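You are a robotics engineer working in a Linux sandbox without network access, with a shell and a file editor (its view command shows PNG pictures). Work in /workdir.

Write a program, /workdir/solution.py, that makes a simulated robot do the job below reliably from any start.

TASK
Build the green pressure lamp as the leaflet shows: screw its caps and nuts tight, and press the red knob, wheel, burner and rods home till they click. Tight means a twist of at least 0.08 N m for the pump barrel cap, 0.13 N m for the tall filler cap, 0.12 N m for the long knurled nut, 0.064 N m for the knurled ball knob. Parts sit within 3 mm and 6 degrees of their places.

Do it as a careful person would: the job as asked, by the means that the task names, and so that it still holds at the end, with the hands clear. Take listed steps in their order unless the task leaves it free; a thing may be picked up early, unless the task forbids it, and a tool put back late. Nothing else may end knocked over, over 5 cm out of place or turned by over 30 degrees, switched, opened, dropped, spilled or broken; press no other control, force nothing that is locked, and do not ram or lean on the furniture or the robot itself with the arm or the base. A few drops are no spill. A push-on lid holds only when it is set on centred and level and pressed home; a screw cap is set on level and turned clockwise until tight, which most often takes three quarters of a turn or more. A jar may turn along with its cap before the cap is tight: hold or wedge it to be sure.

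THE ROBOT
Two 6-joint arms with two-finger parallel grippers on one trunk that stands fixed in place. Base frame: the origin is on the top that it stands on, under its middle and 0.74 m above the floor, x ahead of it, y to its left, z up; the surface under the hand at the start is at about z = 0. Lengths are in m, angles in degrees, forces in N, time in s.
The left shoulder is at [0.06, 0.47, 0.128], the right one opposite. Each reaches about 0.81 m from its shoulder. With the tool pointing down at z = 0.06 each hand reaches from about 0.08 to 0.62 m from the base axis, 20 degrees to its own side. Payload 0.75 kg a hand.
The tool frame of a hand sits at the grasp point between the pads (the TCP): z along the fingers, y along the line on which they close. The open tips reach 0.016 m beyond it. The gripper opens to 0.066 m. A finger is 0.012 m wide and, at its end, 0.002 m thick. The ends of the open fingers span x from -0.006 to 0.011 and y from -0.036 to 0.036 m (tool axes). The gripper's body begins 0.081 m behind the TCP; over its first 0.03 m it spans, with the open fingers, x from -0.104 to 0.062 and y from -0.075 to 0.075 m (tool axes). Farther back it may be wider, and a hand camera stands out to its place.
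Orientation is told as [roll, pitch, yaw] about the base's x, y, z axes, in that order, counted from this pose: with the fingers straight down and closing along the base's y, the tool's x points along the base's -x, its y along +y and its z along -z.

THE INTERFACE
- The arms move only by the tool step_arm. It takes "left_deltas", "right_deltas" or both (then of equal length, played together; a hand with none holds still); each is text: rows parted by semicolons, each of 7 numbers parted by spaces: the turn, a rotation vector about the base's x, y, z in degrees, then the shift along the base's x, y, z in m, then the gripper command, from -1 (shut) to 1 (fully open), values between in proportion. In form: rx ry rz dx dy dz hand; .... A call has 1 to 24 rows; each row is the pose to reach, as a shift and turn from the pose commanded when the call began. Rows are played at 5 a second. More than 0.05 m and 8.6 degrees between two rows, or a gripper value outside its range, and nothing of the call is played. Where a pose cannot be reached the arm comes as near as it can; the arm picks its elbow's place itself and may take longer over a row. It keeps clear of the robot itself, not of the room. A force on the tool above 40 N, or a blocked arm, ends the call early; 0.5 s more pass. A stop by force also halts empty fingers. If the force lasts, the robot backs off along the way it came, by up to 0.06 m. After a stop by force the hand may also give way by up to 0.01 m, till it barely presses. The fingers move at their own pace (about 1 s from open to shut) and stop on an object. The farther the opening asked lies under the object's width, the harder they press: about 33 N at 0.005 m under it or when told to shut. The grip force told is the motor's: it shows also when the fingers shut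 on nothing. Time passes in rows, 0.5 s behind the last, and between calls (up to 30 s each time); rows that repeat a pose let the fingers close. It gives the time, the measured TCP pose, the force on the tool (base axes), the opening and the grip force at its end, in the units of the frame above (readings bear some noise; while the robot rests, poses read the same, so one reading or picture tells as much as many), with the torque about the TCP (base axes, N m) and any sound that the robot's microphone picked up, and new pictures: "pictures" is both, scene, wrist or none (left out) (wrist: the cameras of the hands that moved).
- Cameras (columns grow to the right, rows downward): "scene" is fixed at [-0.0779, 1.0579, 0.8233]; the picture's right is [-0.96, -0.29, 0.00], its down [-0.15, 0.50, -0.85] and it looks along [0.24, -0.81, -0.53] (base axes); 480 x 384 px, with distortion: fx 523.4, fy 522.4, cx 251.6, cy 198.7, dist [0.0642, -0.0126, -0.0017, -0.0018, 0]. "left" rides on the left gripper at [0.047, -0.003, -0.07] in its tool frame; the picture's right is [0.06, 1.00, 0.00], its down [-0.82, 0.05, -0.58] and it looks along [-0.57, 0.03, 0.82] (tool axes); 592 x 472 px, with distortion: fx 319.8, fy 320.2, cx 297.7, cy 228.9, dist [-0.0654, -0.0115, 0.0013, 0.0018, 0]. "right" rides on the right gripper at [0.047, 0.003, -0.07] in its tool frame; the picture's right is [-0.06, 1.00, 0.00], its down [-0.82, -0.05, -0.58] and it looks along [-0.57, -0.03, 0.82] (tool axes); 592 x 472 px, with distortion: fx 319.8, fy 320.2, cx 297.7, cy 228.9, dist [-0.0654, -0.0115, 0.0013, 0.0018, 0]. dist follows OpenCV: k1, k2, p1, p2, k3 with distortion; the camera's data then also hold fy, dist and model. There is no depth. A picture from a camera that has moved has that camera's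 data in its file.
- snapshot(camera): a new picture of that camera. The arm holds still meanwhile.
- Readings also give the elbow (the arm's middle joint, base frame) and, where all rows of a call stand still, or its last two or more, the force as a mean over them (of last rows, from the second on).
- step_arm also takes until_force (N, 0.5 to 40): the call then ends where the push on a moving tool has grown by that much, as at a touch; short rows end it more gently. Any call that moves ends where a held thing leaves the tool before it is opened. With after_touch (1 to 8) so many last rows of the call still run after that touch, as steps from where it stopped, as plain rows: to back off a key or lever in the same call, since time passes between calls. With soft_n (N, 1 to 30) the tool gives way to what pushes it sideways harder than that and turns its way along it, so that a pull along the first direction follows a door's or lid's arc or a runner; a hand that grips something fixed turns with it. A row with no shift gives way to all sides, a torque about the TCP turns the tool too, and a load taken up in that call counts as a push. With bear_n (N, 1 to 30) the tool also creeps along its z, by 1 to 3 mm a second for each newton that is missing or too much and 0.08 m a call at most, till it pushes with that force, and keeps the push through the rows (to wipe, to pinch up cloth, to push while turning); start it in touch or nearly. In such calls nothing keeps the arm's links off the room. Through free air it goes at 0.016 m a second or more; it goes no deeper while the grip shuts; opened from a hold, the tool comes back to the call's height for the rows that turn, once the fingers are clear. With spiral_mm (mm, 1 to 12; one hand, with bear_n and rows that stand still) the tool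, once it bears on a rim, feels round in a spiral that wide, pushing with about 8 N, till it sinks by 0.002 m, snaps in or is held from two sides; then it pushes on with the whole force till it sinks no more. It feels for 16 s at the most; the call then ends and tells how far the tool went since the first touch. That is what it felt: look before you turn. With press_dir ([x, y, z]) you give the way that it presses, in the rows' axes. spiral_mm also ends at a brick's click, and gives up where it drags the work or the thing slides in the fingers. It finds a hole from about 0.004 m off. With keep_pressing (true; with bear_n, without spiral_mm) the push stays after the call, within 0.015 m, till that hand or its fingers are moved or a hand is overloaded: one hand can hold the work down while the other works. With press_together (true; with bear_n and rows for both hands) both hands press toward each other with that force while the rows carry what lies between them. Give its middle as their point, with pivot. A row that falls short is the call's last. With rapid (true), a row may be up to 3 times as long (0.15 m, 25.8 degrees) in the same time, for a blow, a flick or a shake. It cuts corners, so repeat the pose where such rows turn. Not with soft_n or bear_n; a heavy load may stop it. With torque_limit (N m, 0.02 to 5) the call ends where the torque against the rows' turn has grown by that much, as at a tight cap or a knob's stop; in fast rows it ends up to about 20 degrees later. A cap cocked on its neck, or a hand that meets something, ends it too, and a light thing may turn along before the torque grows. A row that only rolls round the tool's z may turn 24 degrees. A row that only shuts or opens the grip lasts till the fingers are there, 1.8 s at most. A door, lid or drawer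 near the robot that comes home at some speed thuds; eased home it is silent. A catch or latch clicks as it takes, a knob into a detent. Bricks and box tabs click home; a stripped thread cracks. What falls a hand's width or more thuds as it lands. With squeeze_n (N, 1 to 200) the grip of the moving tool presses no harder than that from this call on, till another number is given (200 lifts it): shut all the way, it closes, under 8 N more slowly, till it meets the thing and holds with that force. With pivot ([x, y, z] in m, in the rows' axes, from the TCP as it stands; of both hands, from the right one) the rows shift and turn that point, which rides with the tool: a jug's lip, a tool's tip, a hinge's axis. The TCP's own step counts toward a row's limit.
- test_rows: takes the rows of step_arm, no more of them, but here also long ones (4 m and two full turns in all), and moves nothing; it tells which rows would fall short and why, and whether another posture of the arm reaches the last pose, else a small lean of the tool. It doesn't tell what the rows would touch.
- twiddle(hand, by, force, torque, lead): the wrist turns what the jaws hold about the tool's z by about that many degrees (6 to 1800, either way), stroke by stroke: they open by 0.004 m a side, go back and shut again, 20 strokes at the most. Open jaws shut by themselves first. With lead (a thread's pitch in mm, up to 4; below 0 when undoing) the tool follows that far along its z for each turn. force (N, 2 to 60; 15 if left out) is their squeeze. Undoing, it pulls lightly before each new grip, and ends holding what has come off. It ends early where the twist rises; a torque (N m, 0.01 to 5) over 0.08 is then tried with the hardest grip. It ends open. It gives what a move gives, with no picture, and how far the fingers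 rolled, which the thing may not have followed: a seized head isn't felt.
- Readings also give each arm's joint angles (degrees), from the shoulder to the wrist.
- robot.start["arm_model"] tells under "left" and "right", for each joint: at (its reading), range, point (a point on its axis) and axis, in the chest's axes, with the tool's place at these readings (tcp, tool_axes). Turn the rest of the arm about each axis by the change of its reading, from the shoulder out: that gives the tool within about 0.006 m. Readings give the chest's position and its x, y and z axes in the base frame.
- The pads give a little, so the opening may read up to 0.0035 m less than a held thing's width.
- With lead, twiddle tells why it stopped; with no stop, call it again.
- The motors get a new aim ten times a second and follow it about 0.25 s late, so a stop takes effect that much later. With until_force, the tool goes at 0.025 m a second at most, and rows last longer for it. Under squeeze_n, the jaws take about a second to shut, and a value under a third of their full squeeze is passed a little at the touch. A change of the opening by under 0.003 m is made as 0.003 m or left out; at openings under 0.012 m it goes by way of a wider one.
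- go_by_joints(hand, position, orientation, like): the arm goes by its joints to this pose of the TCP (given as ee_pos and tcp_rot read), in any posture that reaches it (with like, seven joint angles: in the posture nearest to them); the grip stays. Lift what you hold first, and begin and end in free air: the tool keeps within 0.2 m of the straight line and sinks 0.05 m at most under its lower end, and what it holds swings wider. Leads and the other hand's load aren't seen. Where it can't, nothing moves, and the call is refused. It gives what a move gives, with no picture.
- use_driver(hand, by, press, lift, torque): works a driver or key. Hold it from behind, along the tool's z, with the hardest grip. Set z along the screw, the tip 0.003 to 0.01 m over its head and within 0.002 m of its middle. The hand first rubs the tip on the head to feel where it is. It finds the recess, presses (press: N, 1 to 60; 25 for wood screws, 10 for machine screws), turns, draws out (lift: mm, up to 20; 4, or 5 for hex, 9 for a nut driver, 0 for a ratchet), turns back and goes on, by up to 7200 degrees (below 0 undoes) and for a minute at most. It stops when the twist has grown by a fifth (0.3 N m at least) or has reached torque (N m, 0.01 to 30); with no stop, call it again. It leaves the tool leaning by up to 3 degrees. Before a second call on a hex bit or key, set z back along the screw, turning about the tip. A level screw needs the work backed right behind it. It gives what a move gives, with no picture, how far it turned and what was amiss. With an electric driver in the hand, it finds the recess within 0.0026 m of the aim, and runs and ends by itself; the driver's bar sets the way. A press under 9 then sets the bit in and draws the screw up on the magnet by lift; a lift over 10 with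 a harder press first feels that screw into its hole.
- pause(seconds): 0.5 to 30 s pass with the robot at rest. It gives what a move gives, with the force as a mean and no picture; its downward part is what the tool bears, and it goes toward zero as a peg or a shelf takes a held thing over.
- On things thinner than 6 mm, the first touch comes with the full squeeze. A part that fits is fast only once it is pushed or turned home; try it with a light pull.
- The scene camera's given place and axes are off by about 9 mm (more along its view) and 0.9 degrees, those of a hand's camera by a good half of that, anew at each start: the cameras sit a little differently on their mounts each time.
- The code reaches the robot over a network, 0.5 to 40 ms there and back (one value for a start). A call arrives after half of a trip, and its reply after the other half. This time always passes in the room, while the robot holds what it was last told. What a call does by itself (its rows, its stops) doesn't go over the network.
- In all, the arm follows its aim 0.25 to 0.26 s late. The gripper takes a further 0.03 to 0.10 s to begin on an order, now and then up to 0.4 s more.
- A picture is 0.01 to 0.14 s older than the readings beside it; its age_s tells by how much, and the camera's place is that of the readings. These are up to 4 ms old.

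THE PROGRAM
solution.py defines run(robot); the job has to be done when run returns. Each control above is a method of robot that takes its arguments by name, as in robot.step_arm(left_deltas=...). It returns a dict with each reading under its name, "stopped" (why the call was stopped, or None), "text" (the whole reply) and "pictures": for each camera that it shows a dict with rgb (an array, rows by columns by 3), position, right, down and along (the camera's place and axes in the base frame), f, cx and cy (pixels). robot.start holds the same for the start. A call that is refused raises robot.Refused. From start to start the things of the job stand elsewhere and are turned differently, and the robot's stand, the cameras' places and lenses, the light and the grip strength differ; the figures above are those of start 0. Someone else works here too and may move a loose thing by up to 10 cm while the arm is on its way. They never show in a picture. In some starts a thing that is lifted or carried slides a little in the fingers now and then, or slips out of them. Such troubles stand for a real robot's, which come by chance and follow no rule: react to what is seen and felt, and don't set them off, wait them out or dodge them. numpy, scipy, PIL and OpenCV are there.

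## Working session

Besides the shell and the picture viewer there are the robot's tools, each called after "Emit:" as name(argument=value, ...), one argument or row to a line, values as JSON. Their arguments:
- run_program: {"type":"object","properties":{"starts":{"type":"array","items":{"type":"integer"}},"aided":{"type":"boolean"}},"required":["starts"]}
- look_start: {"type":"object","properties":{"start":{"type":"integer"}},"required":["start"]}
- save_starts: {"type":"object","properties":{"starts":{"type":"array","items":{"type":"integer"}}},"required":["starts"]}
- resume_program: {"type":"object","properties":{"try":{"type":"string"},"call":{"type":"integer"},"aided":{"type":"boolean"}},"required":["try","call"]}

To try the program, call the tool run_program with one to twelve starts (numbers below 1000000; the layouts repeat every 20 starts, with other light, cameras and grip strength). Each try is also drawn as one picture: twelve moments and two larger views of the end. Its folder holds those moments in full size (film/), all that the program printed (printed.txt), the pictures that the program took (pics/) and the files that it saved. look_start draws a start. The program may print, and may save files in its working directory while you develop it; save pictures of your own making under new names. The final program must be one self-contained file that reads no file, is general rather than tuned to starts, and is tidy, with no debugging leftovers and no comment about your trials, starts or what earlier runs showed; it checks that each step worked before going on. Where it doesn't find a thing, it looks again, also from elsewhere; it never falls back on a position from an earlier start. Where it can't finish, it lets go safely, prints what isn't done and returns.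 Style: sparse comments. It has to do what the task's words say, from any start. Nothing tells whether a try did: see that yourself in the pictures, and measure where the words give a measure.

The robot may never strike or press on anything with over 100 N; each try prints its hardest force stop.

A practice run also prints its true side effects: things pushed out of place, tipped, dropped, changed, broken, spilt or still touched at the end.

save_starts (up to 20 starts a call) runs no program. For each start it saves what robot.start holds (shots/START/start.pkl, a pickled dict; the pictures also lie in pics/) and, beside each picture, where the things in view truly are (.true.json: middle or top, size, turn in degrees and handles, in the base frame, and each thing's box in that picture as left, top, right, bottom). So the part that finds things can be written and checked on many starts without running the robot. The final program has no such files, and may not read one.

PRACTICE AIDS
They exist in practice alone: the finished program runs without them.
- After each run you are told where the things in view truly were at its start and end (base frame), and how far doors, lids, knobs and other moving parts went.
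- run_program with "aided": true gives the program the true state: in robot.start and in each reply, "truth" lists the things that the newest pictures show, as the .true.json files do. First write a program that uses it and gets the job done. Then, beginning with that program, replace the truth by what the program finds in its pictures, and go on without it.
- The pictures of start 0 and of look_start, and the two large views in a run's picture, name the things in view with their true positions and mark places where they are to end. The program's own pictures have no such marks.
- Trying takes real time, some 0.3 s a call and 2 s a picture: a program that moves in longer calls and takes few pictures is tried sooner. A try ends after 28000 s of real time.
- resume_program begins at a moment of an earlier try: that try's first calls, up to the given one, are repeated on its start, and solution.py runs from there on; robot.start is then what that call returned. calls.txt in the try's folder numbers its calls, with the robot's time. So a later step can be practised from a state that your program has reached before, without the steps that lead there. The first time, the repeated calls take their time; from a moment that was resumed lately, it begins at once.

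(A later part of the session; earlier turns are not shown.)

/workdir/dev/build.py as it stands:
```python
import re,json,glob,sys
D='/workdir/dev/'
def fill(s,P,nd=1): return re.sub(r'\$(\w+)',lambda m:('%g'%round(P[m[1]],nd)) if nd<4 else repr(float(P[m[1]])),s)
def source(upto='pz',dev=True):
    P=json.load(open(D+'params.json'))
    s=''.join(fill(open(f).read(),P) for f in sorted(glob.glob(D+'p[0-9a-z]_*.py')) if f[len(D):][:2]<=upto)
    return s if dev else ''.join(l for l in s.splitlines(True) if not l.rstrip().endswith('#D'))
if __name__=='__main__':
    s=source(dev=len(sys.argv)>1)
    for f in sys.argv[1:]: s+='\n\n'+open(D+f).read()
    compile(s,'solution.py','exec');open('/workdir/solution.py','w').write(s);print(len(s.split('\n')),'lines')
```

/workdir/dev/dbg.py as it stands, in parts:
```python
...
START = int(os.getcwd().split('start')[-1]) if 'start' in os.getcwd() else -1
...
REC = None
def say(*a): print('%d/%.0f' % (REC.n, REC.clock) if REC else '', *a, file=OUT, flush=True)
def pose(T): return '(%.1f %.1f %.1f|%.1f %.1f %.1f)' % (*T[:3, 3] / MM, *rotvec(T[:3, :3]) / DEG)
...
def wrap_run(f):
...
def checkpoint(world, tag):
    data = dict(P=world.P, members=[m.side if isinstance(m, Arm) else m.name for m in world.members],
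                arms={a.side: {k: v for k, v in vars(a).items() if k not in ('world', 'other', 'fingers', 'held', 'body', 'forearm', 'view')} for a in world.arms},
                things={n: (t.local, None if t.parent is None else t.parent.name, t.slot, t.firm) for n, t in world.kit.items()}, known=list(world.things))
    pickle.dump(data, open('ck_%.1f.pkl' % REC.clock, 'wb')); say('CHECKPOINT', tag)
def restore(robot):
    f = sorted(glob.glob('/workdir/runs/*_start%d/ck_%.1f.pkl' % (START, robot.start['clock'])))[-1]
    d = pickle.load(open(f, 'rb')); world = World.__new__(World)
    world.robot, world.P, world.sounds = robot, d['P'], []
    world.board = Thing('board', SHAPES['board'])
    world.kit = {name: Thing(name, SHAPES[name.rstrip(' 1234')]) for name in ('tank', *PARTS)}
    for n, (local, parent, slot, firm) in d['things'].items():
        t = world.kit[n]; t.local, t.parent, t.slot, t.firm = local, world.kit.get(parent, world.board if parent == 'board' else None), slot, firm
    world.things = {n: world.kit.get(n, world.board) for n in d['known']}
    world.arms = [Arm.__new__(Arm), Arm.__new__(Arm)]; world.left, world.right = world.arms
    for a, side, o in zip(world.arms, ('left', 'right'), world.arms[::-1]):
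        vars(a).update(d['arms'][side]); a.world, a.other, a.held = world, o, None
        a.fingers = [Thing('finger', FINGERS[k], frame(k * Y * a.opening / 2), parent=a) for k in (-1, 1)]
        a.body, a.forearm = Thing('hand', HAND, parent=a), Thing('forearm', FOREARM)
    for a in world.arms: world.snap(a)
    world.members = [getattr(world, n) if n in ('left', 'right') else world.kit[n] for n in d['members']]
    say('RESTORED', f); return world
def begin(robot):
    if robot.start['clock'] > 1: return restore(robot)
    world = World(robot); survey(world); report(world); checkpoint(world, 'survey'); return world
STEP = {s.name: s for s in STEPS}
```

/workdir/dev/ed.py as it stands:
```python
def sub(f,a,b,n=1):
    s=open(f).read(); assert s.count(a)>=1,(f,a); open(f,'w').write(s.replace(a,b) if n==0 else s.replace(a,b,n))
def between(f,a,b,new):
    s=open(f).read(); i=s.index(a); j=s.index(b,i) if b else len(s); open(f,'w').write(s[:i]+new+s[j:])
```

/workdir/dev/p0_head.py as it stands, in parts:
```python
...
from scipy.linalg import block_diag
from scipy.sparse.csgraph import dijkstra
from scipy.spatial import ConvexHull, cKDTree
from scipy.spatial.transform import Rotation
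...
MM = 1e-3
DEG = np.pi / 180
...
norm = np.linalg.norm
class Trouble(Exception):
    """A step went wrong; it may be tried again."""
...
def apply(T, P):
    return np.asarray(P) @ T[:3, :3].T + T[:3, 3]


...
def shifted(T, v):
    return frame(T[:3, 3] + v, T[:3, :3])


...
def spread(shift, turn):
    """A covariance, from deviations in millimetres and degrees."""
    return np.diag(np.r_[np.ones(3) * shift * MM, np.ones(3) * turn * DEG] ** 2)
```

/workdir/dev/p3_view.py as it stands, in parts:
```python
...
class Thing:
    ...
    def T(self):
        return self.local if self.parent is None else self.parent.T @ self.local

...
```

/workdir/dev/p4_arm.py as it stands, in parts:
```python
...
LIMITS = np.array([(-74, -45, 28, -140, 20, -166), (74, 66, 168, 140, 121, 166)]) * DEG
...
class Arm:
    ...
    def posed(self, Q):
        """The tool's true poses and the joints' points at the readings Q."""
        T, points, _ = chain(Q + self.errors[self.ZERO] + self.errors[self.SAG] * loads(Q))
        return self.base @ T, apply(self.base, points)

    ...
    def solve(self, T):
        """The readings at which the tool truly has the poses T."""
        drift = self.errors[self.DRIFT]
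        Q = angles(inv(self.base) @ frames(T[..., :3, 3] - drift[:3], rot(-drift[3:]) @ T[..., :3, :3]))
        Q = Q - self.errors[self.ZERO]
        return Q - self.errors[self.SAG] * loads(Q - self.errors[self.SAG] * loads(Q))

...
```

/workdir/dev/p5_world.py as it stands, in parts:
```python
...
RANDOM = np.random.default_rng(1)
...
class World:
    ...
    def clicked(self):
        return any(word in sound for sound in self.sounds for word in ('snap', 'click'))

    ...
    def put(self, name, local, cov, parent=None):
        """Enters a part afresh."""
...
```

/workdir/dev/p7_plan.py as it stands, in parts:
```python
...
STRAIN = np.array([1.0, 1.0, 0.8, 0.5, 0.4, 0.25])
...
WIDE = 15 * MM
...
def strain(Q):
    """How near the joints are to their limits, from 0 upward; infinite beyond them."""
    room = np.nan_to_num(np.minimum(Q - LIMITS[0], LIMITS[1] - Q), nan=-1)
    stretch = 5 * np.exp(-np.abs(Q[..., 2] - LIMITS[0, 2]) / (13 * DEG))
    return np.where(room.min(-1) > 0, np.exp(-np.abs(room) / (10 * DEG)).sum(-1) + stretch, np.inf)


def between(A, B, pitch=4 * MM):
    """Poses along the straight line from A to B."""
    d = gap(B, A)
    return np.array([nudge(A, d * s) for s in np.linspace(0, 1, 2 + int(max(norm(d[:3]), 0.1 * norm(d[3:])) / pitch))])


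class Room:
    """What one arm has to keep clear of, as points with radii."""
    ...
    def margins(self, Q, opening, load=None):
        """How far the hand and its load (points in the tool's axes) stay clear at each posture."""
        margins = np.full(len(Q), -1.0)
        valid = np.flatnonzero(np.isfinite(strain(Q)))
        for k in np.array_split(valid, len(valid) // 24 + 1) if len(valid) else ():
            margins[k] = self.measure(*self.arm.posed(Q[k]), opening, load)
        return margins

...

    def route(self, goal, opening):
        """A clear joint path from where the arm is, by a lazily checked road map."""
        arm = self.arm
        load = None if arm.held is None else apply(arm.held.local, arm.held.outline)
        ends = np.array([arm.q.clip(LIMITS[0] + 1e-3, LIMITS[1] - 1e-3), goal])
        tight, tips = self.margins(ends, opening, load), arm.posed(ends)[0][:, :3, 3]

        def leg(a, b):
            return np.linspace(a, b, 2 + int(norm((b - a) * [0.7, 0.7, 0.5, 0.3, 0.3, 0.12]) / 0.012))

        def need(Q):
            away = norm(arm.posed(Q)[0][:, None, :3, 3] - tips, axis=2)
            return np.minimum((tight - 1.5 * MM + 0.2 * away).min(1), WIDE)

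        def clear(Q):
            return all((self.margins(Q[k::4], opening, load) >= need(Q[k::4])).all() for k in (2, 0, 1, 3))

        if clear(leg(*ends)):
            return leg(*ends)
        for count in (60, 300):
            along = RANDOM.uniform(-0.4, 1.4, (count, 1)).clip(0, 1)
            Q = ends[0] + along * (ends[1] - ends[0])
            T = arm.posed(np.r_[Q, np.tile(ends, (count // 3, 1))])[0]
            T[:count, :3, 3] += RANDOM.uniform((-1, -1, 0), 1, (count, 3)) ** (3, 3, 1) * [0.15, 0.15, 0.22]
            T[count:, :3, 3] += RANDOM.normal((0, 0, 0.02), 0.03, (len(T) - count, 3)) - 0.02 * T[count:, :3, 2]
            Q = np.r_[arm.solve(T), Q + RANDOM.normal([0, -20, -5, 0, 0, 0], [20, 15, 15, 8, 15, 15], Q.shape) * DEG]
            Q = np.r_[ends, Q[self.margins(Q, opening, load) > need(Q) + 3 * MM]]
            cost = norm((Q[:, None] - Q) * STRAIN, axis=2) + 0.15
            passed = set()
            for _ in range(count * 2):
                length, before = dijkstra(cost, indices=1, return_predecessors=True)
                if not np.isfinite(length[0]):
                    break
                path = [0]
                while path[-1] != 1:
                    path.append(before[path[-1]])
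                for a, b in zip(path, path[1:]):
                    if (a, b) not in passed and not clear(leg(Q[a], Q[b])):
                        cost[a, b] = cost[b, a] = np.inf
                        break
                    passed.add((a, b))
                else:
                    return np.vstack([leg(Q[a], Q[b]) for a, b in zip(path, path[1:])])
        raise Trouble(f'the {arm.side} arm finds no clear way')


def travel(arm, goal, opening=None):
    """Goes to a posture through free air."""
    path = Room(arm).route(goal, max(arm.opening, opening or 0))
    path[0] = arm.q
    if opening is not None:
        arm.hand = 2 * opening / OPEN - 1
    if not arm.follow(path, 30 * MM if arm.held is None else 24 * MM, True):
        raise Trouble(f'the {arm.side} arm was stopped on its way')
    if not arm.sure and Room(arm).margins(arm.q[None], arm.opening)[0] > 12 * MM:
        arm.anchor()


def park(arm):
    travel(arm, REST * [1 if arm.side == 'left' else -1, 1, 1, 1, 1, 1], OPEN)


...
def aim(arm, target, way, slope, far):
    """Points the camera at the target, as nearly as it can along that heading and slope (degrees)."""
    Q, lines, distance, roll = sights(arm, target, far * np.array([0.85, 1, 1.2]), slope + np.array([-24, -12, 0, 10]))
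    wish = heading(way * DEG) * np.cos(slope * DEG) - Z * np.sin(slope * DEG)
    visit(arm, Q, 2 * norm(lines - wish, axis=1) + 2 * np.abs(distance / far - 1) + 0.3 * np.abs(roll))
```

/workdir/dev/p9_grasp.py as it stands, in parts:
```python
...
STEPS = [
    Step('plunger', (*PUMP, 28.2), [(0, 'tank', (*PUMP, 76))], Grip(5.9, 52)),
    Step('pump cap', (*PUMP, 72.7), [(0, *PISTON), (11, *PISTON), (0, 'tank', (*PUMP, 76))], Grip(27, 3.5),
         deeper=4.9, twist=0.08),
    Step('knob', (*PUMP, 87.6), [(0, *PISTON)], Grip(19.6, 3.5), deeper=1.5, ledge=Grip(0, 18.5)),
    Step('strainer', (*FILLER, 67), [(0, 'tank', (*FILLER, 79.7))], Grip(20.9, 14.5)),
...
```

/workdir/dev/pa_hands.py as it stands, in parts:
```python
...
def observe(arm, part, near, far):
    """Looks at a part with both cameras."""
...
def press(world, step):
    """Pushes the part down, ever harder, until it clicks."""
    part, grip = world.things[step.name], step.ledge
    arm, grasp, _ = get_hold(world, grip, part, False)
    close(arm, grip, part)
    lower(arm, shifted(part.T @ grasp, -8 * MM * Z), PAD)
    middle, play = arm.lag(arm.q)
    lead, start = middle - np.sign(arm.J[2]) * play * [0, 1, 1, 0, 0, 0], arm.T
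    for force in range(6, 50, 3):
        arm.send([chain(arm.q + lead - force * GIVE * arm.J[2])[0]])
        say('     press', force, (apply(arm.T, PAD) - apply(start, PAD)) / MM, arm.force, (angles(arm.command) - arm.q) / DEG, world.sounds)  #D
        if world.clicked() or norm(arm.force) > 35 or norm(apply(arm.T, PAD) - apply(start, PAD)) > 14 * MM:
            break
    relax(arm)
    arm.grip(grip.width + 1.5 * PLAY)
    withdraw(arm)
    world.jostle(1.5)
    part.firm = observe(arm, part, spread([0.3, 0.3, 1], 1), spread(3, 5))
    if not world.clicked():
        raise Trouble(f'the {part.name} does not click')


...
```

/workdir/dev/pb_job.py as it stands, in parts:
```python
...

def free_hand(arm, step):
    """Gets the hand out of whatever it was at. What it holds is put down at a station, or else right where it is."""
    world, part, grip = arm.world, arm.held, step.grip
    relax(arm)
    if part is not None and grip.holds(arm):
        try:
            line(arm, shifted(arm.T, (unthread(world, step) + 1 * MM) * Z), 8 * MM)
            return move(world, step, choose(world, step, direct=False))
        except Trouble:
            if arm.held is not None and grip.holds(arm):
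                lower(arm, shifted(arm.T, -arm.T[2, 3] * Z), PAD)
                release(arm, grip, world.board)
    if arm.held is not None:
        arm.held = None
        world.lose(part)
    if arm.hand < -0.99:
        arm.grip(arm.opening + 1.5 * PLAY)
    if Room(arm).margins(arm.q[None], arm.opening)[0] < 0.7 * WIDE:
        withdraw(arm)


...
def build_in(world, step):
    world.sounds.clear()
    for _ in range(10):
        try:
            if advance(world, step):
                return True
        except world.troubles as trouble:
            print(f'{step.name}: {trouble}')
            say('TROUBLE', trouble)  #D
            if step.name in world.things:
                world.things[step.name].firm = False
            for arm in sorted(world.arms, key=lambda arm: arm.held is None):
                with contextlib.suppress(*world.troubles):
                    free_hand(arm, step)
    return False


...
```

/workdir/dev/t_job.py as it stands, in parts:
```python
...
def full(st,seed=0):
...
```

```bash
cd /workdir/dev; cat > t0.py <<'E'
from t_job import *
_route=Room.route
def route(s,goal,opening):
    try: return _route(s,goal,opening)
    except Trouble:
        arm=s.arm;ends=np.array([arm.q,goal]);load = None if arm.held is None else apply(arm.held.local, arm.held.outline)
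        print('FAIL',arm.side,ends/DEG,s.margins(ends,opening,load)/MM,arm.posed(ends)[0][:,:3,3]/MM,'op',opening/MM,'other',arm.other.T[:3,3]/MM,arm.other.q/DEG)
        for h in(0,.01,.02,.04,.06):
            Q=arm.solve(np.array([shifted(T,h*Z) for T in arm.posed(ends)[0]]));print(h,s.margins(Q,opening,load)/MM,Room(arm,[arm.other]).margins(Q,opening,load)/MM)
        raise
Room.route=route
st=int(sys.argv[1]);rb,w=full(st)
for a,y in((w.left,170),(w.right,-250)): aim(a,np.array([0,y,15])*MM,0,65,.3)
for step in STEPS:
    if step.name in sys.argv[2:]: build_in(w,step)
    else: w.put(step.name,shifted(step.place.local,-step.deeper*Z),spread(1,1),w.things['tank'])
E
export OMP_NUM_THREADS=1; python t0.py 5 nut; python t0.py 3 hood ball;  python t0.py 1 nut burner
```

```text
FAIL right [[ 42.42   6.09 105.81  55.62  55.5   89.43]
 [ 63.17  28.45  55.49   0.    96.06 -57.23]] [19.01 10.31] [[-17.08 -43.1  179.68]
 [-27.25   0.43 195.3 ]] op 28.6 other [ 17.58 151.31 206.28] [-30.44   4.77 107.27 -64.5   66.26 102.28]
0 [19.01 10.31] [19.01 10.31]
0.01 [19.12 10.29] [19.12 10.29]
0.02 [19.23 10.27] [19.23 10.27]
0.04 [24.06 12.09] [24.06 12.09]
0.06 [36.91 29.9 ] [36.91 29.9 ]
nut: the right arm finds no clear way
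FAIL right [[  54.22    0.84   82.39   15.61   59.01  -24.33]
 [  64.65   14.23  111.16   32.98   64.63 -117.45]] [20.5  17.83] [[  -4.79  -20.9   310.79]
 [-185.52  -74.36   57.35]] op 64.0002 other [ 24.32  64.7  308.63] [-37.71  11.7   85.01 -71.87  68.42 -27.59]
0 [20.5  17.83] [20.5  17.83]
0.01 [26.47 18.71] [26.47 18.71]
0.02 [33.87 19.34] [33.87 19.34]
0.04 [40.   21.71] [40.   21.71]
0.06 [40.   14.44] [40.   14.44]
ball: the right arm finds no clear way
FAIL right [[  64.44   14.1   110.86   33.19   64.99 -117.62]
 [  56.66   11.54   62.3     9.47   77.25  -18.04]] [17.31 18.  ] [[-184.51  -73.27   59.99]
 [  -0.72   -2.73  321.15]] op 25.0008 other [  7.76  68.05 312.68] [-42.65   0.75  98.5  -72.29  48.73  10.45]
0 [17.31 18.  ] [17.31 18.  ]
0.01 [18.22 27.04] [18.22 27.04]
0.02 [18.8 28.3] [18.8  35.66]
0.04 [21.06 27.81] [21.06 40.  ]
0.06 [12.66 38.74] [12.66 40.  ]
ball: the right arm finds no clear way
FAIL right [[ 37.94  13.01  95.53  54.26  61.09 -90.64]
 [ 58.22  35.86  42.83   0.   101.31 -47.26]] [21.65 10.4 ] [[-17.34 -39.68 183.99]
 [-27.13   0.48 195.3 ]] op 28.6 other [ 15.88 152.02 209.31] [-26.85  11.88  97.08 -63.01  70.51 101.13]
0 [21.65 10.4 ] [21.65 10.4 ]
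0.01 [21.56 10.38] [21.56 10.38]
0.02 [21.48 10.37] [21.48 10.37]
0.04 [   24.34 -1000.  ] [   24.34 -1000.  ]
0.06 [   37.11 -1000.  ] [   37.11 -1000.  ]
nut: the right arm finds no clear way
FAIL right [[ 58.06  35.53  45.84   0.35  98.93 132.57]
 [ 32.48  -6.91 107.13  23.24  58.92 -50.96]] [ 9.64 15.21] [[ -26.83    0.48  182.77]
 [  -5.71 -172.64  206.75]] op 26.601300000000002 other [ -0.09  85.43 198.34] [ -35.52   14.27  112.15 -105.17   57.8    15.13]
0 [ 9.64 15.21] [ 9.64 15.21]
0.01 [ 9.62 23.87] [ 9.62 23.87]
0.02 [ 9.61 32.53] [ 9.61 32.53]
0.04 [ 9.58 40.  ] [ 9.58 40.  ]
0.06 [-1000.    40.] [-1000.    40.]
burner: the right arm finds no clear way
```

```bash
cd /workdir/dev; python - <<'E'
from ed import *
between('p7_plan.py','''    def route(self''','''def travel(''','''    def route(self, goal, opening):
        """A clear joint path from where the arm is: two random trees grow until they meet, then corners are cut."""
        arm = self.arm
        load = None if arm.held is None else apply(arm.held.local, arm.held.outline)
        ends = np.array([arm.q.clip(LIMITS[0] + 1e-3, LIMITS[1] - 1e-3), goal])
        tight, tips = self.margins(ends, opening, load), arm.posed(ends)[0][:, :3, 3]

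        def leg(a, b):
            """The straight way from a toward b, as far as it is clear; near the ends it may be as tight as they are."""
            Q = np.linspace(a, b, 2 + int(norm((b - a) * [0.7, 0.7, 0.5, 0.3, 0.3, 0.12]) / 0.008))
            away = norm(arm.posed(Q)[0][:, None, :3, 3] - tips, axis=2)
            need = np.minimum((tight - 1.5 * MM + 0.2 * np.maximum(away - 2 * tight, 0)).min(1), WIDE)
            for k in range(1, len(Q), 12):
                blocked = np.flatnonzero(self.margins(Q[k:k + 12], opening, load) < need[k:k + 12])
                if len(blocked):
                    return Q[:max(k + blocked[0] - 1, 1)]
            return Q

        def grow(tree, target):
            branch = min(tree, key=lambda branch: norm((branch[-1] - target) * STRAIN))
            tree.append(np.r_[branch, leg(branch[-1], target)[1:]])
            return tree[-1][-1]

        trees = [[q[None]] for q in ends]
        for n, target in enumerate([goal, *self.samples(ends, 500)]):
            target = grow(trees[n % 2], target)
            if np.allclose(grow(trees[1 - n % 2], target), target):
                break
        else:
            raise Trouble(f'the {arm.side} arm finds no clear way')
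        path = np.r_[trees[0][-1], trees[1][-1][-2::-1]]
        for _ in range(40 * (n > 0)):
            i, j = np.sort(RANDOM.integers(-5, len(path) + 5, 2).clip(0, len(path) - 1))
            cut = leg(path[i], path[j])
            if np.allclose(cut[-1], path[j]) and len(cut) <= j - i:
                path = np.r_[path[:i], cut, path[j + 1:]]
        return path

    def samples(self, ends, count):
        """Random postures between and round the ends, ever more widely strewn."""
        wild = np.linspace(0.4, 1.5, count)[:, None]
        Q = ends[0] + RANDOM.uniform(-0.5, 1.5, (count, 1)).clip(0, 1) * (ends[1] - ends[0])
        T = self.arm.posed(Q)[0]
        T[:, :3, 3] += wild * (RANDOM.normal((0, 0, 0.1), 0.08, (count, 3)) - 0.05 * T[:, :3, 2])
        moved = self.arm.solve(T)
        Q = Q + wild * RANDOM.normal([0, -20, -5, 0, 0, 0], [20, 15, 15, 8, 15, 15], Q.shape) * DEG
        Q = np.where(np.isfinite(strain(moved))[:, None] & (RANDOM.random((count, 1)) < 0.7), moved, Q)
        return Q[np.isfinite(strain(Q))]


''')
sub('p0_head.py','from scipy.sparse.csgraph import dijkstra\n','')
E
export OMP_NUM_THREADS=1; time python t0.py 5 nut; time python t0.py 3 hood ball; time python t0.py 1 nut burner
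```

```text
real	0m5.450s
user	0m5.192s
sys	0m0.252s

real	0m8.834s
user	0m8.514s
sys	0m0.311s

real	0m13.794s
user	0m13.161s
sys	0m0.624s
```

```bash
cd /workdir/dev; export OMP_NUM_THREADS=1; (timeout 570 python t_job.py 0 1 2 3 4 7 > /tmp/o1 2>&1 &  timeout 570 python t_job.py 10 11 12 14 16 19 > /tmp/o2 2>&1; wait); cat /tmp/o1 /tmp/o2 | cut -c1-220 | head -60
```

```text
START 0 75s nut[r2.3 r3.9] rod 2[l6.5]
START 1 71s nut[r1.3 r3.1] rod 1[l6.1]
START 2 81s burner[r2.4 r2.0] rod 1[l6.1]
START 3 72s rod 2[l6.5]
START 4 77s baffle[l6.4] nut[r1.5 r3.7] burner[r6.6] rod 1[l2.5 r2.2] ring[l6.5]
rod 2: the right arm finds no clear way
START 7 82s nut[r1.7 r4.0] rod 1[l6.4] rod 2[r9.6 r9.6]
START 10 80s rod 2[l6.5]
START 11 72s rod 2[l6.5]
START 12 75s nut[r9.3] rod 2[l6.5]
START 14 67s baffle[l6.4] burner[r6.6] rod 1[l2.5 r2.2] ring[l6.6]
START 16 71s nut[r3.4 r5.4] rod 2[l6.5]
START 19 67s nut[r6.5] rod 2[l6.5]
```

```bash
cd /workdir/dev; python - <<'E'
from ed import *
sub('dbg.py','''    world.robot, world.P, world.sounds = robot, d['P'], []
''','''    world.robot, world.P, world.sounds = robot, d['P'], []
    world.troubles, world.last_seen = (Trouble, robot.Refused, np.linalg.LinAlgError), {}
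''')
sub('dbg.py','''STEP = {s.name: s for s in STEPS}''','''STEP = {s.name: s for s in STEPS}
def do(world, names):
    for n in names:
        say('STEP', n); t0 = REC.clock
        ok = build_in(world, STEP[n])
        say('RESULT', n, ok, '%.0fs' % (REC.clock - t0), pose(world.things[n].local) if n in world.things else 'lost', world.sounds)
        if not any(a.held for a in world.arms): checkpoint(world, n)
ALL = [s.name for s in STEPS]''')
sub('pb_job.py','''    for _ in range(10):
        try:
            if advance''','''    for _ in range(TRIES):
        try:
            if advance''')
sub('pb_job.py','''def free_hand''','''TRIES = 10


def free_hand''')
sub('pa_hands.py','''        if world.clicked() or norm(arm.force) > 35''','''        if step.name.startswith('rod') and force % 9 == 6: observe(arm, part, spread(0.5, 1), spread(2, 4))  #D
        if world.clicked() or norm(arm.force) > 35''')
E
cat > exp7.py <<'E'
TRIES = 4
def run(robot):
    world = begin(robot)
    do(world, ALL[:6] if START in (29, 30, 31, 33) else ALL[6:])
    for a in world.arms: park(a)
run = wrap_run(run)
E
python build.py dbg.py exp7.py
```

```text
2180 lines
```

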